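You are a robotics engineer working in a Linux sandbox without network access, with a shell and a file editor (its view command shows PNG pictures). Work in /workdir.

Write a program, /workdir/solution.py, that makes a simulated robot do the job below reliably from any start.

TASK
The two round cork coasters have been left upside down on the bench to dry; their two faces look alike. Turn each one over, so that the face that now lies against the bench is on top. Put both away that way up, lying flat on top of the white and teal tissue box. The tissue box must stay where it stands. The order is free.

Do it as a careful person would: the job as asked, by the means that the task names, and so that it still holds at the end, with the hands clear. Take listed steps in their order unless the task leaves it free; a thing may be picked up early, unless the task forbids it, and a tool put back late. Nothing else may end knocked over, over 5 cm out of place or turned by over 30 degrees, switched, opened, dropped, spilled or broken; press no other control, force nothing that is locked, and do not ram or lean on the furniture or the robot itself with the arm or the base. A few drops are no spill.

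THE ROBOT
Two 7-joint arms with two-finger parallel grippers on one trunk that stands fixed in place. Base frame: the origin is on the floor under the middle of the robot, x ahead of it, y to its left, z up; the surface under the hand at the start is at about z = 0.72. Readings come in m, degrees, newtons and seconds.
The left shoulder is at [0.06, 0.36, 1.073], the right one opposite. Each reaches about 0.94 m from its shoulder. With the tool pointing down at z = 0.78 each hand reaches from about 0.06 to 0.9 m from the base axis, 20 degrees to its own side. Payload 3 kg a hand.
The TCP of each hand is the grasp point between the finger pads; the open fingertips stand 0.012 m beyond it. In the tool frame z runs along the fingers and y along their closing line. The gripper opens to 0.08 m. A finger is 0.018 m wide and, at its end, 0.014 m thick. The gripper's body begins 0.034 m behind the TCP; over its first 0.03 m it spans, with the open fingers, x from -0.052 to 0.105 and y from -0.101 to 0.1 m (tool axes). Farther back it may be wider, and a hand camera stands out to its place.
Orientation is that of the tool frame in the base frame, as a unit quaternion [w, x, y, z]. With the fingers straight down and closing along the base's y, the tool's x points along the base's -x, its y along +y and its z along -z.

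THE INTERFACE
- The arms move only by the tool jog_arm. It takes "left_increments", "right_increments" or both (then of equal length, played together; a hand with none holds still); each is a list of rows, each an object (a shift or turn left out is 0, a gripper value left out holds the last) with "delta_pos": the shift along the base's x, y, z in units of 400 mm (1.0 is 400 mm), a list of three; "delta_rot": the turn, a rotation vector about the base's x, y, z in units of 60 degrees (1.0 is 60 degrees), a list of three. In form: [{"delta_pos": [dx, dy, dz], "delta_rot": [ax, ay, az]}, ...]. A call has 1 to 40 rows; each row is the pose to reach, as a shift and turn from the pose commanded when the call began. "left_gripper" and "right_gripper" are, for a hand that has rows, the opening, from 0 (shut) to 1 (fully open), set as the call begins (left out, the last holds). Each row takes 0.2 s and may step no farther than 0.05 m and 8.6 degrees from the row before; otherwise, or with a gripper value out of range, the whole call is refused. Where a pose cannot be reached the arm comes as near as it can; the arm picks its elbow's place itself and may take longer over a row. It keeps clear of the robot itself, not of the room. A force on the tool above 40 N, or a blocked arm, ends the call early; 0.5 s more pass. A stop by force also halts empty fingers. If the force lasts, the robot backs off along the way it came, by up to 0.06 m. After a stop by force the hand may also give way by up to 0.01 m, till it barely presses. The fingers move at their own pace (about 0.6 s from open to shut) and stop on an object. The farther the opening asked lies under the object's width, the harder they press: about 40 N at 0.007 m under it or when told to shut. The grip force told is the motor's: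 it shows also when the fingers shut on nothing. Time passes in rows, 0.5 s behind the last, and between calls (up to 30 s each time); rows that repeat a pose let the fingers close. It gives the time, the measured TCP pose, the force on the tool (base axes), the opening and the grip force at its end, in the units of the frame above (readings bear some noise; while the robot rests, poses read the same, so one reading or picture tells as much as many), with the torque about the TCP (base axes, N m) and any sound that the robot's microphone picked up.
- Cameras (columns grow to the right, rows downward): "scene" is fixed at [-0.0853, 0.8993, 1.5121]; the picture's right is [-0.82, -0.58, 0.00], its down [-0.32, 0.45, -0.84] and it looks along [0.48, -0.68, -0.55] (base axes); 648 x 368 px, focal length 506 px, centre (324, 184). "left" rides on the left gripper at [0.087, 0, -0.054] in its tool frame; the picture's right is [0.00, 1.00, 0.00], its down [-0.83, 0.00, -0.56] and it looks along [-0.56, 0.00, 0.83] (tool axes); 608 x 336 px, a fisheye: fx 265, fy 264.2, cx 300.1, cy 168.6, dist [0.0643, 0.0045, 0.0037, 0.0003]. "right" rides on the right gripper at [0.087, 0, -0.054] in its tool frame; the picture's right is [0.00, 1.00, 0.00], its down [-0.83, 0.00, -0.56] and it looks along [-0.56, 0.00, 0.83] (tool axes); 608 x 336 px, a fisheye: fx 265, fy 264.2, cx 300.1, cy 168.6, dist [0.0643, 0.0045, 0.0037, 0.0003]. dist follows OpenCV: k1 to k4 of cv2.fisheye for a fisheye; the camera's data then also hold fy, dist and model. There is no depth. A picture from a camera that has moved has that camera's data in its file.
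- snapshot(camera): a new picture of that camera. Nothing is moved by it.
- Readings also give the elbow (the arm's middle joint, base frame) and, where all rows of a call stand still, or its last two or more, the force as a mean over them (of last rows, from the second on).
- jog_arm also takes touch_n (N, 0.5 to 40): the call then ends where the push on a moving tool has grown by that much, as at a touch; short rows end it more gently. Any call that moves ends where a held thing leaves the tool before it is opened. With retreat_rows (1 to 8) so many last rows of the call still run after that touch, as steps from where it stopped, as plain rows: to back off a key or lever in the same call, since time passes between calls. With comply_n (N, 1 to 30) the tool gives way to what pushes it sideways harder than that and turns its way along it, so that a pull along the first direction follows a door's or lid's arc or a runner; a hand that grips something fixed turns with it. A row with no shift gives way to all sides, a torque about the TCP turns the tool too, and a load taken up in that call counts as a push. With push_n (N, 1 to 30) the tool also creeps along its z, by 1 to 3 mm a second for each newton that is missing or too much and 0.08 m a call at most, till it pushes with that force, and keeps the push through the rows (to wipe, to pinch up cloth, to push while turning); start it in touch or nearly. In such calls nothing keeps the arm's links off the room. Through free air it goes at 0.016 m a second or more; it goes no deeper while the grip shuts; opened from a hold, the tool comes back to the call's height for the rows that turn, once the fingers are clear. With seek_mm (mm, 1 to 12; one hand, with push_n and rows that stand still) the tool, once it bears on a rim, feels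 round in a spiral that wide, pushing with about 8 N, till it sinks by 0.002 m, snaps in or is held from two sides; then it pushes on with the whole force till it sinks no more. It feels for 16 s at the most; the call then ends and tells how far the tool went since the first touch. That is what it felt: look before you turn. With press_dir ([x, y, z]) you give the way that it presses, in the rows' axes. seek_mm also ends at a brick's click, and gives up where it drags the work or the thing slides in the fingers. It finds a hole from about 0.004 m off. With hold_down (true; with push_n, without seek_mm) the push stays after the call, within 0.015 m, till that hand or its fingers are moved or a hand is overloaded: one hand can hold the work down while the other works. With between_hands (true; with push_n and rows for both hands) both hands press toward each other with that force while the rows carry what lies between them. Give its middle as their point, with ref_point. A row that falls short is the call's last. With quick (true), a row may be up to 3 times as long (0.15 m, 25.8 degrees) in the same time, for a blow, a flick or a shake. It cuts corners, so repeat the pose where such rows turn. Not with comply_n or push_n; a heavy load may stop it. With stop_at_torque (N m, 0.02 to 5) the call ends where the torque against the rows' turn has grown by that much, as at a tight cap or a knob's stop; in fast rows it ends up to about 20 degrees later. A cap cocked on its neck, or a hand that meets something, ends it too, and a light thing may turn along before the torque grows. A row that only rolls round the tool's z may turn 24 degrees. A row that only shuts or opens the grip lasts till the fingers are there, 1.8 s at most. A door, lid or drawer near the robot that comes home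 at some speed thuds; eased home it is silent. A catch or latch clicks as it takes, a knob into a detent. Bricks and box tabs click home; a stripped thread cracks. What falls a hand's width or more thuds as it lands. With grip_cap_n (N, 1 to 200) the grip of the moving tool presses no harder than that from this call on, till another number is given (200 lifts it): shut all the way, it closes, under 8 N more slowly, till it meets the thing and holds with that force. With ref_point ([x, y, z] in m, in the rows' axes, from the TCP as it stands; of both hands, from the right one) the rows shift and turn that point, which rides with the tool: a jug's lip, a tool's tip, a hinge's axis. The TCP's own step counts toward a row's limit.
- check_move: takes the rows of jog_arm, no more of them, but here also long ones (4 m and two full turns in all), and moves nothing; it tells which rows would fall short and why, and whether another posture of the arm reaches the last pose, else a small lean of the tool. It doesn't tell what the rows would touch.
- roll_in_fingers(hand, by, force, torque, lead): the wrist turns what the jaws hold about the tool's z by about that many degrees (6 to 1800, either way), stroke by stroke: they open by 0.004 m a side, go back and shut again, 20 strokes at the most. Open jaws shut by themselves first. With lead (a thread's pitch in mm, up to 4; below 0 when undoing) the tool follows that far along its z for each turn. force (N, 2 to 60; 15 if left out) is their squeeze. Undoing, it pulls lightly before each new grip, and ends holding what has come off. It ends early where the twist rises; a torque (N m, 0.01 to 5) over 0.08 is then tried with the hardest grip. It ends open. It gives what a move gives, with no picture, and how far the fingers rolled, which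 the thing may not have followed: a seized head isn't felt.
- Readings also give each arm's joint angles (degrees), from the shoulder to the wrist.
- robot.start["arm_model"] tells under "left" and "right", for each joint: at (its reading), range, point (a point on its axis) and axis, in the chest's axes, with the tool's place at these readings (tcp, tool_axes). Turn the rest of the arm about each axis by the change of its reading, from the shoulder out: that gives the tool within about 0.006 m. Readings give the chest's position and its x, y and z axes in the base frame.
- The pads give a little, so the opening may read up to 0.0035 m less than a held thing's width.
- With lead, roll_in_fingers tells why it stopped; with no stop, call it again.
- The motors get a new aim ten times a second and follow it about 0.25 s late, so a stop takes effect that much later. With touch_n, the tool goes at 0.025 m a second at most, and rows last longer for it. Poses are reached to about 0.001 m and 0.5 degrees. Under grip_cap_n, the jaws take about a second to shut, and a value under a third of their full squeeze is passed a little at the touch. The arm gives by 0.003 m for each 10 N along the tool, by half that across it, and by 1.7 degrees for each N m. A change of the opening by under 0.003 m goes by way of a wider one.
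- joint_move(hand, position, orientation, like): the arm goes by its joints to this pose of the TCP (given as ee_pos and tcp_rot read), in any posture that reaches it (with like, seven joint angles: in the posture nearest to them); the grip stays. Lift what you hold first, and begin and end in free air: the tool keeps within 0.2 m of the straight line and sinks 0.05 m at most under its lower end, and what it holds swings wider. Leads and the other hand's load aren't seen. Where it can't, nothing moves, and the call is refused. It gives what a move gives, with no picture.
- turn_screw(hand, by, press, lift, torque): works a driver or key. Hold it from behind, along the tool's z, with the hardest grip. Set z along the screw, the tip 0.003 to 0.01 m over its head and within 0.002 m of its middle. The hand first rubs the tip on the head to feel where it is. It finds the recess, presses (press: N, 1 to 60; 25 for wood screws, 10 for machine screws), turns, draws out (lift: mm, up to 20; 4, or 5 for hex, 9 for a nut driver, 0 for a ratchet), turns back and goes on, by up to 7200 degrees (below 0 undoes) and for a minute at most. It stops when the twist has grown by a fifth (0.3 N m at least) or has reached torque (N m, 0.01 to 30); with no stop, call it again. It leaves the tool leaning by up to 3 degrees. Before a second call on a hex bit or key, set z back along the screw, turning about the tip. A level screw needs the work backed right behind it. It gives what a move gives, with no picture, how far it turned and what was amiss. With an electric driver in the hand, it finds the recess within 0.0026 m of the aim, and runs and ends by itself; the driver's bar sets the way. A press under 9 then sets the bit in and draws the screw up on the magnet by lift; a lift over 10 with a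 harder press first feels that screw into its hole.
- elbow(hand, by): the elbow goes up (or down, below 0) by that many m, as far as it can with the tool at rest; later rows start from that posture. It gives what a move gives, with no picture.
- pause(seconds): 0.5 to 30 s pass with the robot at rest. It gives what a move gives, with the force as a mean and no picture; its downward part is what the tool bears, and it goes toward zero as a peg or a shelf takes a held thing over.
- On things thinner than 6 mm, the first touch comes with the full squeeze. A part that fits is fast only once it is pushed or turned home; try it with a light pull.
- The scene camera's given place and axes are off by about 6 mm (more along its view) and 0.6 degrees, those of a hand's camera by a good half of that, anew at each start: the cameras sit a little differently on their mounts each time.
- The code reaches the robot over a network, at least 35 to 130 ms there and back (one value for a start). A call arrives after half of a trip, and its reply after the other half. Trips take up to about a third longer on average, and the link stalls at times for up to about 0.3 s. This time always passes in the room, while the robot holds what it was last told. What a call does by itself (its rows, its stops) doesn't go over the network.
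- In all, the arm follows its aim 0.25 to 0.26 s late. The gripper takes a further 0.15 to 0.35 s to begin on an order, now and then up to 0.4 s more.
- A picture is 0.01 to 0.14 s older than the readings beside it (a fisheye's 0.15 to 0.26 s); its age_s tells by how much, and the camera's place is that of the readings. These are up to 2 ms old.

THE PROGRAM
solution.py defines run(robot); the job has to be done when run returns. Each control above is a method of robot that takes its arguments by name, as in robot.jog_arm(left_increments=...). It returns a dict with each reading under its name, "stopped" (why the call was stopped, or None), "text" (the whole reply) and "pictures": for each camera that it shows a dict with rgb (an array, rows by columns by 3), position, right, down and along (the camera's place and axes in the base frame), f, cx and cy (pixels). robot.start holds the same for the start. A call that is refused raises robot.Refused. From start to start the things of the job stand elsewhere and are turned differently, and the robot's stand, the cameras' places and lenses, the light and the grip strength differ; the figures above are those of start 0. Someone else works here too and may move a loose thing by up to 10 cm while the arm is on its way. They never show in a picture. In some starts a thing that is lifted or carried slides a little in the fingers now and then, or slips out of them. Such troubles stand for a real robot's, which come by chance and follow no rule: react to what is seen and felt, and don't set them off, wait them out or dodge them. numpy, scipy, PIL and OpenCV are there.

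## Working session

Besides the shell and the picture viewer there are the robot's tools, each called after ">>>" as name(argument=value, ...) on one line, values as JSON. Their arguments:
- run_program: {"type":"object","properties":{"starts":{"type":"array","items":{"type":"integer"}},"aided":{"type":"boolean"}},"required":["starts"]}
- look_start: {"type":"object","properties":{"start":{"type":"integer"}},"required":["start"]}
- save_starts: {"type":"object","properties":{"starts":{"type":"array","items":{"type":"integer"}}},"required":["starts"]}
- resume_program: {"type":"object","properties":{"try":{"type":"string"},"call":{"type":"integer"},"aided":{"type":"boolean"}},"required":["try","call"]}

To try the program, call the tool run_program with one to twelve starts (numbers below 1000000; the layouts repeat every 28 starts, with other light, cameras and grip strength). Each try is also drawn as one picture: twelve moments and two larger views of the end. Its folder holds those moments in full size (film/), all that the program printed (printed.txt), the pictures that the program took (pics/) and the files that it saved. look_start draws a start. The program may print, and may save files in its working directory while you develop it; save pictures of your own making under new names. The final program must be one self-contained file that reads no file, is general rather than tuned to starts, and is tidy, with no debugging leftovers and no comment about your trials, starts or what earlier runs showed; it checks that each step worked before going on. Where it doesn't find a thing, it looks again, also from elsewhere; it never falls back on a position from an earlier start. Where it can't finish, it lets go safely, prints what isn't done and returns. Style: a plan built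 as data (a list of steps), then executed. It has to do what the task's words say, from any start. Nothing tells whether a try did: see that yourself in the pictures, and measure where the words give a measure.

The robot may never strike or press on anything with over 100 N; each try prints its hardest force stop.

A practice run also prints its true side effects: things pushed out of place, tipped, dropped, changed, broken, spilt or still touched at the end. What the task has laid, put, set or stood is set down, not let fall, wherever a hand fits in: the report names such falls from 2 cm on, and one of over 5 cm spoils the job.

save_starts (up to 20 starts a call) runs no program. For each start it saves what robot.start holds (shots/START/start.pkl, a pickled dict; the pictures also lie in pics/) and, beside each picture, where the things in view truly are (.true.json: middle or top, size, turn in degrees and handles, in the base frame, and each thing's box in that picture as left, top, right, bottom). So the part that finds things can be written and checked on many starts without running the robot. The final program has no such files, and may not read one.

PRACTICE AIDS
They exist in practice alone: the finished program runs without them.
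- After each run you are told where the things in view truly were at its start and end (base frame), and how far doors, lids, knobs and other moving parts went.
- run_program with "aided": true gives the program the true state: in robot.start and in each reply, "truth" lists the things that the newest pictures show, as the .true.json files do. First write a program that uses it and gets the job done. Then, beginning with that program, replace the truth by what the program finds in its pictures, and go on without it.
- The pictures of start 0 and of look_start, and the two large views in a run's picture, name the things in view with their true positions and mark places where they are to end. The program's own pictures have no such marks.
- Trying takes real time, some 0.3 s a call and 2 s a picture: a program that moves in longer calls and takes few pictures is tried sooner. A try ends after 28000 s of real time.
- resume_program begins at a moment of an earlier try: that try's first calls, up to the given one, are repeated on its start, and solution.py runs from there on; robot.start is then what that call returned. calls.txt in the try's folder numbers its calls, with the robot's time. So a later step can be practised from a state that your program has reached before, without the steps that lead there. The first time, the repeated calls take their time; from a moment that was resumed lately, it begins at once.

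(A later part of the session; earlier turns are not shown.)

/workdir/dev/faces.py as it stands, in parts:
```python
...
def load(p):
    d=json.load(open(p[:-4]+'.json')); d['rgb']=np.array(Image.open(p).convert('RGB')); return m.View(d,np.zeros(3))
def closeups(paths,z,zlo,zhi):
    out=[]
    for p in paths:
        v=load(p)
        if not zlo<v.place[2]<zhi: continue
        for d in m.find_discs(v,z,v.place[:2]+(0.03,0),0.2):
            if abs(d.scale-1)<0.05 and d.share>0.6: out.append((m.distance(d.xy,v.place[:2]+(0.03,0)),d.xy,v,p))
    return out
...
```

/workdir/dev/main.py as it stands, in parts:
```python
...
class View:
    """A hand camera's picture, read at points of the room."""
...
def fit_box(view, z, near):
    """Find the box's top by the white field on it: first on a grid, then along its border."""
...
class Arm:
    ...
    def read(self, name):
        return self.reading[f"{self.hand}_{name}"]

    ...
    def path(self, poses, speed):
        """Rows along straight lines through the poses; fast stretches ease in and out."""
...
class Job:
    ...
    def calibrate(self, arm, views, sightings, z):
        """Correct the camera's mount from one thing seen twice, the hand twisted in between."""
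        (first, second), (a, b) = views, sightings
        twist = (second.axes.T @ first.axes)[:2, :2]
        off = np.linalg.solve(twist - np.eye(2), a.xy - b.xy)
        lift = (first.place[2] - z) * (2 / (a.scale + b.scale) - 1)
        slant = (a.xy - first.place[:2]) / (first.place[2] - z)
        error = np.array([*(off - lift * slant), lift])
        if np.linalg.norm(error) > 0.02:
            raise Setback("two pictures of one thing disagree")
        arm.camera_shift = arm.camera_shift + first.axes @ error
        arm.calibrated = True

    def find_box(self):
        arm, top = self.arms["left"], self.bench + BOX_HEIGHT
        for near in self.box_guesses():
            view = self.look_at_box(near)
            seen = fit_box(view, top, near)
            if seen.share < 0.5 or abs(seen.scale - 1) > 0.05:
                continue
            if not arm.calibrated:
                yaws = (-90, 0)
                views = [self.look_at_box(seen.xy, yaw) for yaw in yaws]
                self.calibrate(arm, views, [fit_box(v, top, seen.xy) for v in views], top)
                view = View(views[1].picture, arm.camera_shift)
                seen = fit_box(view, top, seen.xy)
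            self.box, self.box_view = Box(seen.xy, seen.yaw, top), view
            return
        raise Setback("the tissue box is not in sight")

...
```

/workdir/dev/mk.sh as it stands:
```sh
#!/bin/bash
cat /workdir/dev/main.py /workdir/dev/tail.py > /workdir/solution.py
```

```bash
cd /workdir; sed -i 's/abs(d.scale-1)<0.05/abs(d.scale-1)<0.08/' dev/faces.py; python dev/faces.py '031_start135' | cut -d' ' -f1-12; python - <<'E'
import glob,re,json,sys,numpy as np
sys.path.insert(0,'/workdir/dev')
import main as m
from PIL import Image
seen={}
for f in glob.glob('/workdir/runs/*/log.txt'):
    s=int(f.split('start')[-1].split('/')[0])
    for l in open(f):
        k=re.search(r'CAL (\w+) \[(.*?)\]',l)
        if k: seen[(s,k[1])]=[float(x) for x in k[2].split()]
a=np.array(list(seen.values())); print(len(a),'sd',a.std(0).round(1),'max',np.abs(a).max(0).round(1),'norm max',np.linalg.norm(a,axis=1).max().round(1))
sc=[]
for run in glob.glob('/workdir/runs/0[12][09]_start1??')+glob.glob('/workdir/runs/031_*'):
    if '029' in run: continue
    p=sorted(glob.glob(run+'/pics/*left.png'))[2]
    d=json.load(open(p[:-4]+'.json')); d['rgb']=np.array(Image.open(p).convert('RGB')); v=m.View(d,np.zeros(3))
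    b=m.fit_box(v,0.792,v.place[:2]); sc.append((round(float(b.scale),3),round(float(b.share),2)))
print(sorted(sc))
E
```

```text
031_start135 start-start 0.99 end-end 0.97 end vs start [[0.16, 0.17], [0.16, 0.17]]
78 sd [2.4 2.3 4.5] max [ 8.1  6.3 10.7] norm max 10.8
[(0.971, 1.0), (0.976, 1.0), (0.977, 0.97), (0.981, 1.0), (0.983, 0.98), (0.983, 1.0), (0.983, 1.0), (0.985, 1.0), (0.987, 0.96), (0.987, 0.99), (0.987, 1.0), (0.988, 0.99), (0.988, 1.0), (0.991, 0.97), (0.991, 0.99), (0.994, 0.94), (0.995, 0.99), (0.995, 1.0), (0.996, 0.75), (0.996, 0.75), (0.997, 0.88), (0.999, 0.97), (0.999, 1.0), (1.0, 1.0), (1.001, 0.75), (1.001, 1.0), (1.002, 0.99), (1.004, 0.99), (1.004, 1.0), (1.005, 1.0), (1.007, 0.99), (1.009, 0.97), (1.009, 1.0), (1.012, 0.75), (1.012, 0.96), (1.018, 1.0)]
```

```bash
cd /workdir; python - <<'E'
s=open('dev/main.py').read()
def rep(a,b):
    global s
    assert s.count(a)==1,a
    s=s.replace(a,b)
rep("abs(seen.scale - 1) > 0.05","abs(seen.scale - 1) > 0.08")
rep("np.linalg.norm(error) > 0.02:","np.linalg.norm(error) > 0.03:")
open('dev/main.py','w').write(s)
E
cp dev/main.py solution.py; cp solution.py dev/v3.py; python -c "import solution"; md5sum solution.py; diff dev/v2.py solution.py
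```

```text
3f4a0dc460997e64aea2f2bf896530bd  solution.py
691c691
<         if np.linalg.norm(error) > 0.02:
---
>         if np.linalg.norm(error) > 0.03:
701c701
<             if seen.share < 0.5 or abs(seen.scale - 1) > 0.05:
---
>             if seen.share < 0.5 or abs(seen.scale - 1) > 0.08:
```

>>> run_program(starts=[136,137,138,139,140,141,142,143,144,145,146,147])

```text
start 136: the program ran to its end; ended at 528 s after 220 calls; force stops 0; side effects: none; picture: runs/032_start136/film.png
truly, at the start (base frame, m): coaster middle [0.637, 0.041, 0.723], turned -90.0 degrees; tissue box middle [0.533, 0.336, 0.756], turned -106.0 degrees; coaster middle [0.632, -0.08, 0.723], turned -90.0 degrees; room key middle [0.815, -0.2, 0.721], turned -90.0 degrees; coiled ivory cable small plug middle [0.893, 0.016, 0.732], turned -177.0 degrees; left bench drawer middle [0.644, 0.248, 0.593], slid to 0.0 (shut 0.0, open 0.36); coiled ivory cable middle [0.917, 0.032, 0.727]; coiled ivory cable wide plug middle [0.936, 0.023, 0.735], turned -162.0 degrees; right bench drawer middle [0.644, -0.349, 0.593], slid to 0.0 (shut 0.0, open 0.36); clear organiser box middle [0.947, 0.03, 0.733], turned -90.0 degrees; front left coiled white cable wide plug middle [0.901, 0.1, 0.735], turned 25.0 degrees; back middle coiled white cable wide plug middle [0.965, 0.031, 0.734], turned 30.0 degrees; front left coiled white cable middle [0.919, 0.095, 0.727]
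truly, at the end (base frame, m): coaster middle [0.518, 0.281, 0.795], turned -161.0 degrees; tissue box middle [0.533, 0.336, 0.756], turned -106.0 degrees; coaster middle [0.55, 0.387, 0.795], turned 162.0 degrees
truly, parts that move: left bench drawer slides from 0 (shut) to 360 (open) mm: 0 at the start, 0 to 0 on the way, 0 at the end; right bench drawer slides from 0 (shut) to 360 (open) mm: 0 at the start, 0 to 0 on the way, 0 at the end
Setback: a coaster has been moved.
Setback: the left arm was stopped (stopped in row 24 (left hand): the held thing left the tool; the commanded pose is now the measured one).
Both coasters lie turned over on the tissue box.

start 137: the program ran to its end; ended at 358 s after 148 calls; force stops 0; side effects: none; picture: runs/032_start137/film.png
truly, at the start (base frame, m): coaster middle [0.587, -0.009, 0.723], turned -90.0 degrees; tissue box middle [0.482, 0.178, 0.756], turned -159.0 degrees; coaster middle [0.582, -0.13, 0.723], turned -90.0 degrees; room key middle [0.765, -0.25, 0.721], turned -90.0 degrees; coiled ivory cable small plug middle [0.843, -0.035, 0.732], turned -177.0 degrees; coiled ivory cable wide plug middle [0.886, -0.027, 0.735], turned -162.0 degrees; coiled ivory cable middle [0.867, -0.018, 0.727]; clear organiser box middle [0.897, -0.02, 0.733], turned -90.0 degrees; back middle coiled white cable wide plug middle [0.915, -0.02, 0.734], turned 30.0 degrees
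truly, at the end (base frame, m): coaster middle [0.428, 0.158, 0.795], turned -155.0 degrees; tissue box middle [0.482, 0.178, 0.756], turned -159.0 degrees; coaster middle [0.533, 0.198, 0.795], turned -161.0 degrees; left white pillow middle [0.876, 0.561, 0.792]; room key middle [0.765, -0.25, 0.721], turned -90.0 degrees
truly, parts that move: right bench drawer slides from 0 (shut) to 360 (open) mm: 0 at the start, 0 to 0 on the way, 0 at the end; left bench drawer slides from 0 (shut) to 360 (open) mm: 0 at the start, 0 to 0 on the way, 0 at the end
Both coasters lie turned over on the tissue box.

start 138: the program ran to its end; ended at 350 s after 146 calls; force stops 0; side effects: none; picture: runs/032_start138/film.png
truly, at the start (base frame, m): coaster middle [0.637, -0.009, 0.723], turned -90.0 degrees; tissue box middle [0.549, 0.298, 0.756], turned -147.0 degrees; coaster middle [0.632, -0.13, 0.723], turned -90.0 degrees; room key middle [0.815, -0.25, 0.721], turned -90.0 degrees
truly, at the end (base frame, m): coaster middle [0.504, 0.268, 0.795], turned 120.0 degrees; tissue box middle [0.549, 0.298, 0.756], turned -147.0 degrees; coaster middle [0.598, 0.328, 0.795], turned 121.0 degrees; room key middle [0.815, -0.25, 0.721], turned -90.0 degrees
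truly, parts that move: right bench drawer slides from 0 (shut) to 360 (open) mm: 0 at the start, 0 to 0 on the way, 0 at the end; left bench drawer slides from 0 (shut) to 360 (open) mm: 0 at the start, 0 to 0 on the way, 0 at the end
Both coasters lie turned over on the tissue box.

start 139: the program ran to its end; ended at 469 s after 193 calls; force stops 0; side effects: none; picture: runs/032_start139/film.png
truly, at the start (base frame, m): coaster middle [0.637, 0.041, 0.723], turned -90.0 degrees; tissue box middle [0.583, 0.393, 0.756], turned -89.0 degrees; coaster middle [0.632, -0.08, 0.723], turned -90.0 degrees; room key middle [0.815, -0.2, 0.721], turned -90.0 degrees; coiled ivory cable small plug middle [0.893, 0.015, 0.732], turned -177.0 degrees; coiled ivory cable middle [0.917, 0.032, 0.727]; coiled ivory cable wide plug middle [0.936, 0.023, 0.735], turned -162.0 degrees; front left coiled white cable wide plug middle [0.901, 0.1, 0.735], turned 25.0 degrees; clear organiser box middle [0.947, 0.03, 0.733], turned -90.0 degrees; back middle coiled white cable wide plug middle [0.965, 0.03, 0.734], turned 30.0 degrees; front left coiled white cable middle [0.919, 0.095, 0.727]; back middle coiled white cable middle [0.982, 0.027, 0.727]; front left coiled white cable small plug middle [0.93, 0.116, 0.733], turned 40.0 degrees; back middle coiled white cable small plug middle [0.986, 0.051, 0.735], turned 52.0 degrees; back left coiled white cable wide plug middle [0.976, 0.079, 0.734], turned 119.0 degrees; back left coiled white cable small plug middle [0.962, 0.107, 0.735], turned 137.0 degrees
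truly, at the end (base frame, m): coaster middle [0.584, 0.336, 0.795], turned -125.0 degrees; tissue box middle [0.583, 0.393, 0.756], turned -89.0 degrees; coaster middle [0.584, 0.45, 0.795], turned 179.0 degrees
truly, parts that move: right bench drawer slides from 0 (shut) to 360 (open) mm: 0 at the start, 0 to 0 on the way, 0 at the end; left bench drawer slides from 0 (shut) to 360 (open) mm: 0 at the start, 0 to 0 on the way, 0 at the end
Setback: the left arm was stopped (stopped in row 27 (left hand): the held thing left the tool; the commanded pose is now the measured one).
Both coasters lie turned over on the tissue box.

start 140: the program ran to its end; ended at 358 s after 148 calls; force stops 0; side effects: none; picture: runs/032_start140/film.png
truly, at the start (base frame, m): coaster middle [0.587, -0.009, 0.723], turned -90.0 degrees; tissue box middle [0.518, 0.287, 0.756], turned -83.0 degrees; coaster middle [0.582, -0.13, 0.723], turned -90.0 degrees; room key middle [0.765, -0.25, 0.721], turned -90.0 degrees; coiled ivory cable small plug middle [0.843, -0.035, 0.732], turned -177.0 degrees; coiled ivory cable middle [0.867, -0.018, 0.727]; right bench drawer middle [0.594, -0.399, 0.593], slid to 0.0 (shut 0.0, open 0.36); coiled ivory cable wide plug middle [0.886, -0.027, 0.735], turned -162.0 degrees; left bench drawer middle [0.594, 0.198, 0.593], slid to 0.0 (shut 0.0, open 0.36); front left coiled white cable wide plug middle [0.851, 0.05, 0.735], turned 25.0 degrees; clear organiser box middle [0.897, -0.02, 0.733], turned -90.0 degrees
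truly, at the end (base frame, m): coaster middle [0.523, 0.23, 0.795], turned -173.0 degrees; tissue box middle [0.518, 0.287, 0.756], turned -83.0 degrees; coaster middle [0.51, 0.342, 0.795], turned -175.0 degrees; left white pillow middle [0.876, 0.561, 0.792]; room key middle [0.765, -0.25, 0.721], turned -90.0 degrees
truly, parts that move: right bench drawer slides from 0 (shut) to 360 (open) mm: 0 at the start, 0 to 0 on the way, 0 at the end; left bench drawer slides from 0 (shut) to 360 (open) mm: 0 at the start, 0 to 0 on the way, 0 at the end
Both coasters lie turned over on the tissue box.

start 141: the program ran to its end; ended at 453 s after 197 calls; force stops 1, the hardest at 40 N; side effects: none; picture: runs/032_start141/film.png
truly, at the start (base frame, m): coaster middle [0.637, -0.009, 0.723], turned -90.0 degrees; tissue box middle [0.581, 0.408, 0.756], turned -76.0 degrees; coaster middle [0.632, -0.13, 0.723], turned -90.0 degrees; room key middle [0.815, -0.25, 0.721], turned -90.0 degrees; left bench drawer middle [0.644, 0.198, 0.593], slid to 0.0 (shut 0.0, open 0.36); coiled ivory cable small plug middle [0.893, -0.034, 0.732], turned -177.0 degrees
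truly, at the end (base frame, m): coaster middle [0.596, 0.355, 0.795], turned 169.0 degrees; tissue box middle [0.581, 0.408, 0.756], turned -76.0 degrees; coaster middle [0.567, 0.464, 0.795], turned -168.0 degrees; room key middle [0.815, -0.25, 0.721], turned -90.0 degrees; left white pillow middle [0.925, 0.561, 0.792]
truly, parts that move: left bench drawer slides from 0 (shut) to 360 (open) mm: 0 at the start, 0 to 0 on the way, 0 at the end; right bench drawer slides from 0 (shut) to 360 (open) mm: 0 at the start, 0 to 0 on the way, 0 at the end
Setback: a coaster has been moved.
Both coasters lie turned over on the tissue box.

start 142: the program ran to its end; ended at 349 s after 146 calls; force stops 0; side effects: none; picture: runs/032_start142/film.png
truly, at the start (base frame, m): coaster middle [0.687, -0.009, 0.723], turned -90.0 degrees; tissue box middle [0.605, 0.364, 0.756], turned 36.0 degrees; coaster middle [0.682, -0.13, 0.723], turned -90.0 degrees; room key middle [0.865, -0.25, 0.721], turned -90.0 degrees
truly, at the end (base frame, m): coaster middle [0.56, 0.33, 0.795], turned 124.0 degrees; tissue box middle [0.605, 0.364, 0.756], turned 36.0 degrees; coaster middle [0.649, 0.397, 0.795], turned 127.0 degrees
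truly, parts that move: right bench drawer slides from 0 (shut) to 360 (open) mm: 0 at the start, 0 to 0 on the way, 0 at the end; left bench drawer slides from 0 (shut) to 360 (open) mm: 0 at the start, 0 to 0 on the way, 0 at the end
Both coasters lie turned over on the tissue box.

start 143: the program ran to its end; ended at 440 s after 181 calls; force stops 0; side effects: none; picture: runs/032_start143/film.png
truly, at the start (base frame, m): coaster middle [0.637, -0.009, 0.723], turned -90.0 degrees; tissue box middle [0.579, 0.328, 0.756], turned -83.0 degrees; coaster middle [0.632, -0.13, 0.723], turned -90.0 degrees; room key middle [0.815, -0.25, 0.721], turned -90.0 degrees; coiled ivory cable small plug middle [0.893, -0.034, 0.732], turned -177.0 degrees; coiled ivory cable middle [0.917, -0.018, 0.727]; coiled ivory cable wide plug middle [0.936, -0.027, 0.735], turned -162.0 degrees; right bench drawer middle [0.644, -0.399, 0.593], slid to 0.0 (shut 0.0, open 0.36); clear organiser box middle [0.947, -0.02, 0.733], turned -90.0 degrees; front left coiled white cable wide plug middle [0.901, 0.05, 0.735], turned 25.0 degrees; back middle coiled white cable wide plug middle [0.965, -0.019, 0.734], turned 30.0 degrees; front left coiled white cable middle [0.919, 0.045, 0.727]; back middle coiled white cable middle [0.982, -0.023, 0.727]; front left coiled white cable small plug middle [0.93, 0.066, 0.733], turned 40.0 degrees; back middle coiled white cable small plug middle [0.986, 0.001, 0.735], turned 52.0 degrees; back left coiled white cable wide plug middle [0.976, 0.029, 0.734], turned 119.0 degrees
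truly, at the end (base frame, m): coaster middle [0.584, 0.273, 0.795], turned -173.0 degrees; tissue box middle [0.579, 0.328, 0.756], turned -83.0 degrees; coaster middle [0.572, 0.384, 0.795], turned 134.0 degrees; room key middle [0.815, -0.25, 0.721], turned -90.0 degrees; left white pillow middle [0.925, 0.561, 0.792]
truly, parts that move: right bench drawer slides from 0 (shut) to 360 (open) mm: 0 at the start, 0 to 0 on the way, 0 at the end; left bench drawer slides from 0 (shut) to 360 (open) mm: 0 at the start, 0 to 0 on the way, 0 at the end
Setback: the left arm was stopped (stopped in row 1 (left hand): the held thing left the tool; the commanded pose is now the measured one).
Both coasters lie turned over on the tissue box.

start 144: the program ran to its end; ended at 400 s after 169 calls; force stops 0; side effects: none; picture: runs/032_start144/film.png
truly, at the start (base frame, m): coaster middle [0.587, -0.009, 0.723], turned -90.0 degrees; tissue box middle [0.515, 0.356, 0.756], turned -33.0 degrees; coaster middle [0.582, -0.13, 0.723], turned -90.0 degrees; left bench drawer middle [0.594, 0.198, 0.593], slid to 0.0 (shut 0.0, open 0.36); room key middle [0.765, -0.25, 0.721], turned -90.0 degrees; front left coiled white cable wide plug middle [0.851, 0.05, 0.735], turned 25.0 degrees; coiled ivory cable small plug middle [0.843, -0.035, 0.732], turned -177.0 degrees
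truly, at the end (base frame, m): coaster middle [0.562, 0.327, 0.795], turned 144.0 degrees; tissue box middle [0.515, 0.356, 0.756], turned -33.0 degrees; coaster middle [0.468, 0.388, 0.795], turned 148.0 degrees; left white pillow middle [0.876, 0.561, 0.792]; room key middle [0.765, -0.25, 0.721], turned -90.0 degrees
truly, parts that move: left bench drawer slides from 0 (shut) to 360 (open) mm: 0 at the start, 0 to 0 on the way, 0 at the end; right bench drawer slides from 0 (shut) to 360 (open) mm: 0 at the start, 0 to 0 on the way, 0 at the end
Setback: a coaster has been moved.
Both coasters lie turned over on the tissue box.

start 145: the program ran to its end; ended at 353 s after 148 calls; force stops 0; side effects: none; picture: runs/032_start145/film.png
truly, at the start (base frame, m): coaster middle [0.587, 0.041, 0.723], turned -90.0 degrees; tissue box middle [0.465, 0.435, 0.756], turned -63.0 degrees; coaster middle [0.582, -0.08, 0.723], turned -90.0 degrees; room key middle [0.765, -0.2, 0.721], turned -90.0 degrees; coiled ivory cable small plug middle [0.843, 0.015, 0.732], turned -177.0 degrees; coiled ivory cable middle [0.867, 0.032, 0.727]; coiled ivory cable wide plug middle [0.886, 0.023, 0.735], turned -162.0 degrees; clear organiser box middle [0.897, 0.03, 0.733], turned -90.0 degrees; front left coiled white cable wide plug middle [0.851, 0.1, 0.735], turned 25.0 degrees; back middle coiled white cable wide plug middle [0.915, 0.03, 0.734], turned 30.0 degrees; front left coiled white cable middle [0.869, 0.095, 0.727]; back middle coiled white cable middle [0.932, 0.027, 0.727]; front left coiled white cable small plug middle [0.88, 0.116, 0.733], turned 40.0 degrees; back middle coiled white cable small plug middle [0.936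, 0.051, 0.735], turned 52.0 degrees; back left coiled white cable wide plug middle [0.926, 0.079, 0.734], turned 119.0 degrees; right bench drawer middle [0.594, -0.349, 0.593], slid to 0.0 (shut 0.0, open 0.36)
truly, at the end (base frame, m): coaster middle [0.489, 0.386, 0.795], turned -152.0 degrees; tissue box middle [0.465, 0.435, 0.756], turned -63.0 degrees; coaster middle [0.438, 0.484, 0.795], turned -155.0 degrees; left white pillow middle [0.876, 0.611, 0.792]
truly, parts that move: right bench drawer slides from 0 (shut) to 360 (open) mm: 0 at the start, 0 to 0 on the way, 0 at the end; left bench drawer slides from 0 (shut) to 360 (open) mm: 0 at the start, 0 to 0 on the way, 0 at the end
Both coasters lie turned over on the tissue box.

start 146: the program ran to its end; ended at 350 s after 148 calls; force stops 0; side effects: none; picture: runs/032_start146/film.png
truly, at the start (base frame, m): coaster middle [0.637, 0.041, 0.723], turned -90.0 degrees; tissue box middle [0.569, 0.457, 0.756], turned 111.0 degrees; coaster middle [0.632, -0.08, 0.723], turned -90.0 degrees; room key middle [0.815, -0.2, 0.721], turned -90.0 degrees; left bench drawer middle [0.644, 0.248, 0.593], slid to 0.0 (shut 0.0, open 0.36); coiled ivory cable small plug middle [0.893, 0.016, 0.732], turned -177.0 degrees; coiled ivory cable middle [0.917, 0.032, 0.727]; front left coiled white cable wide plug middle [0.901, 0.1, 0.735], turned 25.0 degrees; coiled ivory cable wide plug middle [0.936, 0.023, 0.735], turned -162.0 degrees
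truly, at the end (base frame, m): coaster middle [0.588, 0.403, 0.795], turned -157.0 degrees; tissue box middle [0.569, 0.457, 0.756], turned 111.0 degrees; coaster middle [0.547, 0.509, 0.795], turned -158.0 degrees
truly, parts that move: left bench drawer slides from 0 (shut) to 360 (open) mm: 0 at the start, 0 to 0 on the way, 0 at the end; right bench drawer slides from 0 (shut) to 360 (open) mm: 0 at the start, 0 to 0 on the way, 0 at the end
Both coasters lie turned over on the tissue box.

start 147: the program ran to its end; ended at 395 s after 161 calls; force stops 0; side effects: none; picture: runs/032_start147/film.png
truly, at the start (base frame, m): coaster middle [0.637, -0.009, 0.723], turned -90.0 degrees; tissue box middle [0.536, 0.289, 0.756], turned 62.0 degrees; coaster middle [0.632, -0.13, 0.723], turned -90.0 degrees; room key middle [0.815, -0.25, 0.721], turned -90.0 degrees; coiled ivory cable small plug middle [0.893, -0.035, 0.732], turned -177.0 degrees; right bench drawer middle [0.644, -0.399, 0.593], slid to 0.0 (shut 0.0, open 0.36); coiled ivory cable middle [0.917, -0.018, 0.727]
truly, at the end (base frame, m): coaster middle [0.509, 0.238, 0.795], turned 153.0 degrees; tissue box middle [0.536, 0.289, 0.756], turned 62.0 degrees; coaster middle [0.56, 0.338, 0.795], turned 153.0 degrees; room key middle [0.815, -0.25, 0.721], turned -90.0 degrees; left white pillow middle [0.926, 0.561, 0.792]
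truly, parts that move: right bench drawer slides from 0 (shut) to 360 (open) mm: 0 at the start, 0 to 0 on the way, 0 at the end; left bench drawer slides from 0 (shut) to 360 (open) mm: 0 at the start, 0 to 0 on the way, 0 at the end
Setback: a coaster has been moved.
Both coasters lie turned over on the tissue box.
```

```bash
cd /workdir; python dev/faces.py '032_*' | cut -d' ' -f1-12; for s in 141 136 139 143; do echo "== $s"; awk '{d=$2-p; p=$2; printf "%s%s%.1f ", (NR%10==1? "["NR"]":""), ($4=="snapshot"?"s":($4=="joint_move"?"J":"")), d}' runs/032_start$s/calls.txt | sed 's/s0\.[0-9]/s/g' | cut -c1-620; echo; done
```

```text
032_start136 start-start 0.99 end-end 0.93 end vs start [[0.16, 0.16], [0.15, 0.15]]
032_start137 start-start 0.99 end-end 0.97 end vs start [[0.16, 0.16], [0.16, 0.16]]
032_start138 start-start 0.99 end-end 0.96 end vs start [[0.17, 0.17], [0.16, 0.16]]
032_start139 start-start 0.99 end-end 0.94 end vs start [[0.17, 0.16], [0.15, 0.16]]
032_start140 start-start 0.99 end-end 0.97 end vs start [[0.16, 0.16], [0.16, 0.16]]
032_start141 start-start 0.99 end-end 0.96 end vs start [[0.15, 0.15], [0.16, 0.16]]
032_start142 start-start 0.99 end-end 0.98 end vs start [[0.14, 0.15], [0.15, 0.15]]
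032_start143 start-start 0.99 end-end 0.92 end vs start [[0.15, 0.15], [0.16, 0.16]]
032_start144 start-start 0.99 end-end 0.97 end vs start [[0.15, 0.15], [0.16, 0.16]]
032_start145 start-start 0.99 end-end 0.94 end vs start [[0.16, 0.15], [0.16, 0.16]]
032_start146 start-start 0.99 end-end 0.97 end vs start [[0.16, 0.16], [0.17, 0.17]]
032_start147 start-start 0.99 end-end 0.98 end vs start [[0.16, 0.17], [0.16, 0.16]]
== 141
[1]J2.1 J1.7 3.5 s s 4.3 3.1 7.9 2.0 2.7 [11]J2.2 2.6 s 2.4 s 5.2 s 5.0 s J1.6 [21]3.9 s 5.0 s 4.8 s 2.7 s 2.7 s [31]s 2.5 4.0 s 3.1 s 5.2 1.7 3.8 s [41]3.3 s 4.1 4.0 s 3.0 s 5.3 1.6 3.8 [51]s 2.3 J2.3 7.1 6.8 2.6 s 3.5 s 2.4 [61]5.0 5.1 2.0 8.6 1.5 s 3.0 s 1.2 2.0 [71]1.5 1.4 1.4 2.4 5.4 s 4.5 s 3.2 s [81]7.7 1.6 5.4 s J2.2 5.2 s 2.5 4.0 s [91]2.6 J1.9 2.5 s J1.4 3.8 s J2.4 2.6 s [101]J2.9 5.0 s s1.7 2.6 4.0 s 3.1 s 3.8 [111]1.6 3.8 s 3.3 s 4.1 4.0 s 3.0 s [121]5.2 1.6 3.9 s 2.2 J2.5 7.0 6.8 2.7 s [131]3.4 s 2.7 5.0 5.1 2.0 8.7 1.4 s 3.1 [141]s 2.4 2.1 1.4 1.4 1.4 2.5 5.4 s 4.8 [151]s 3.3 s 2.4 1.6 5.7 s 2.6 s 3

== 136
[1]J1.8 J1.8 3.4 s s 4.3 3.0 8.0 2.0 2.6 [11]J2.0 2.6 s 2.0 s 5.1 s 5.0 s J2.2 [21]3.8 s 4.9 s 4.8 s 2.4 s 2.5 s [31]s 2.5 4.0 s 2.6 J1.8 3.4 s J2.0 3.8 [41]s 2.9 s 4.5 s s2.0 2.5 4.0 s 3.0 [51]s 6.0 1.6 3.7 s 3.3 s 4.0 4.0 s [61]3.0 s 5.4 1.6 3.8 s 2.2 J1.6 7.0 7.5 [71]2.6 s 3.5 s 2.6 4.9 5.0 2.0 8.0 s [81]3.0 s 1.2 2.0 1.4 1.4 1.4 2.4 5.6 s [91]5.1 s 3.2 s 7.6 1.6 1.2 6.0 s J1.9 [101]4.6 s 3.1 4.0 s 2.9 s 5.8 1.6 4.4 [111]s 3.2 s 4.1 4.0 s 3.0 s 5.2 1.6 [121]3.8 s 2.3 J2.5 7.2 6.8 2.5 s 3.4 s [131]2.4 5.0 5.0 2.0 5.2 2.4 J2.3 2.5 s J2.1 [141]4.5 s J2.4 3.4 s J2.9 5.8 s s1.8 2.3 [151]J2.0 5.6 3.8 s 3.0 s 2.6 1.6

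== 139
[1]J1.8 J2.3 4.1 s s 4.3 3.0 8.5 2.0 2.6 [11]J2.0 2.5 s 2.4 s 5.1 s 4.9 s J2.3 [21]3.8 s 4.9 s 4.8 s 2.4 s 2.5 s [31]s 2.4 4.0 s 3.0 s 5.2 1.6 3.8 s [41]3.2 s 4.0 4.0 s 3.0 s 5.2 1.6 3.7 [51]s 2.2 J2.4 7.9 6.8 2.6 s 3.4 s 2.4 [61]5.0 5.0 2.2 8.5 0.8 s 3.0 s 1.1 2.0 [71]1.4 1.4 1.5 2.4 5.2 s 4.6 s 3.2 s [81]7.6 1.6 5.6 s J2.0 5.4 s 3.0 4.0 s [91]3.0 s 5.8 1.6 4.4 s 3.3 s 4.1 3.9 [101]s 3.0 s 5.2 1.6 3.7 s 2.2 J2.5 7.2 [111]6.8 2.6 s 3.4 s 2.6 5.0 5.0 2.0 5.8 [121]2.2 J2.2 2.3 s J1.3 4.6 s J2.4 2.6 s [131]J2.9 5.7 s s1.6 4.7 4.0 s 3.0 s 7.6 [141]1.6 5.9 s 3.2 s 4.0 4.0 s 3.0 s [151]5.2 1.6 3.8 s 2.3 J1.9 8.5 0.8 2.

== 143
[1]J2.6 J2.2 4.3 s s 4.4 3.1 8.6 2.1 2.6 [11]J2.2 2.6 s 2.2 s 5.2 s 5.0 s J2.3 [21]3.9 s 5.0 s 4.8 s 2.7 s 2.7 s [31]s 2.5 4.0 s 3.0 s 5.2 1.7 3.8 s [41]3.5 s 4.1 4.1 s 3.1 s 5.3 1.6 3.8 [51]s 2.3 J1.5 7.8 6.8 2.7 s 3.5 s 2.7 [61]5.0 5.0 0.8 2.7 J3.3 2.6 s J1.4 3.8 s [71]3.0 s 4.4 s s1.7 3.1 s 4.0 4.1 s [81]3.1 s 4.5 1.6 3.9 s 2.3 J1.6 8.7 0.8 [91]2.6 s 3.5 s 2.5 5.0 8.7 1.2 s 3.1 [101]s 1.3 2.0 1.3 1.4 1.6 2.4 5.3 s 4.6 [111]s 3.3 s 7.5 1.6 5.6 s J2.1 4.5 s [121]2.5 4.0 s 3.0 s 5.4 1.7 3.8 s 3.4 [131]s 4.1 4.0 s 3.0 s 5.3 1.6 3.9 s [141]2.3 J2.6 7.0 7.0 2.9 s 3.5 s 2.8 5.1 [151]5.0 2.8 8.6 1.3 s 3.1 s 1.2 2.1 1.
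```

View /workdir/runs/032_start141/film.png

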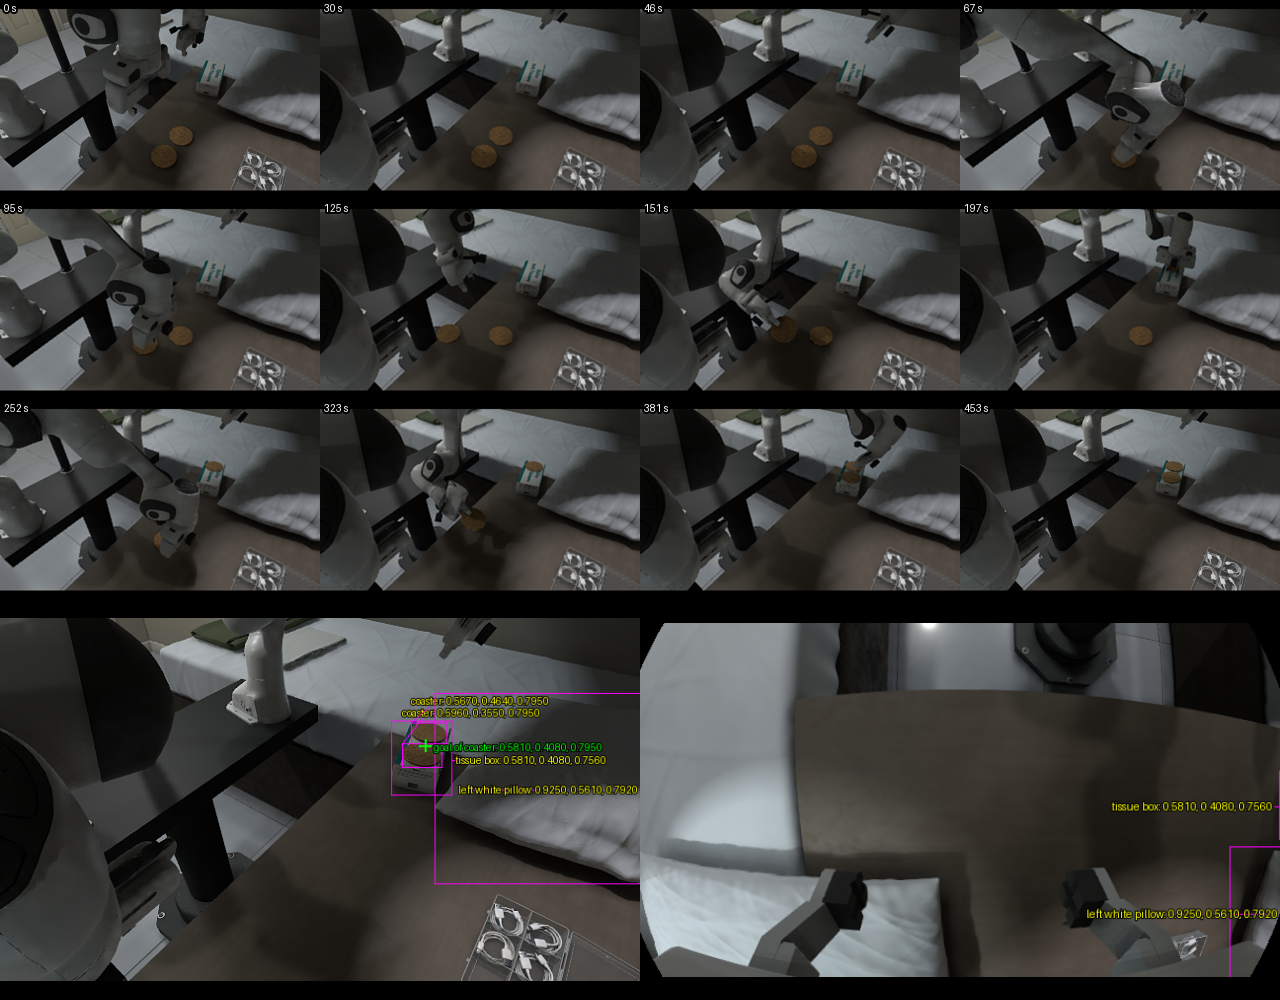

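```bash
cd /workdir && md5sum solution.py dev/main.py dev/v3.py && python3 -c "import ast;ast.parse(open('solution.py').read());print('parses')" && wc -l solution.py && grep -nE "open\(|pickle|truth|imwrite|imread|np\.load|np\.save|TODO|DEBUG" solution.py; sed -n 1,40p solution.py
```

```text
3f4a0dc460997e64aea2f2bf896530bd  solution.py
3f4a0dc460997e64aea2f2bf896530bd  dev/main.py
3f4a0dc460997e64aea2f2bf896530bd  dev/v3.py
parses
997 solution.py
"""Turn two cork coasters over and lay them side by side on the tissue box.

A coaster is too wide for the jaws and too thin to be picked off the bench. So it is slid out
over the bench's front edge, pinched from the side, rolled over by the wrist, laid on the
box's edge and slid home. Each round looks at the scene, builds a list of the steps that are
still needed and runs it; a step that fails its check starts the next round.

Lengths are in m and angles in degrees. A heading is an angle about the base's z axis.
"""
from dataclasses import dataclass
from itertools import permutations, product

import cv2
import numpy as np
from scipy.optimize import least_squares
from scipy.spatial.transform import Rotation

# The things of the job.
RADIUS, THICK = 0.05, 0.006
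BOX_SIZE, BOX_HEIGHT = np.array([0.232, 0.118]), 0.072
FIELD, FIELD_SHIFT = np.array([0.23, 0.0946]), 0.005    # the white field on the box's top
NOMINAL_BENCH = 0.72

# The robot.
CAMERA = np.array([0.087, 0, -0.054])                   # in the tool frame
FINGERTIP, JAW_SPAN = 0.012, 0.08
TWIST_RANGE = {"left": (-190, 100), "right": (-100, 190)}
PARKING = {"left": (0.58, 0.46), "right": (0.58, -0.46)}
PARKED_JOINTS = [-11, 15, 0, 103, 0, 88, -11]           # elbow up, wrist unwound
WRIST_RANGE = (0.32, 0.70)                              # handy for a leaning wrist, from its shoulder
CROSSING = (0.55, 0.08)                                 # keeps the leaning left wrist off its shoulder
ROW_TIME = 0.2

# The way of working.
ROUNDS = 12
SLOT_OFFSET = 0.056                                     # from the box's middle, along its length
PINCH_DEPTH, LAID_DEPTH = 0.016, 0.019                  # a coaster's middle, inside a ledge
DRAG = 0.007                                            # how far the opening fingers draw it back
PINCH_LANES = np.arange(-0.19, -0.005, 0.005)           # the y at which the left hand can pinch
SIDE_LEAN = 70                                          # of a hand that pinches, from straight down
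```

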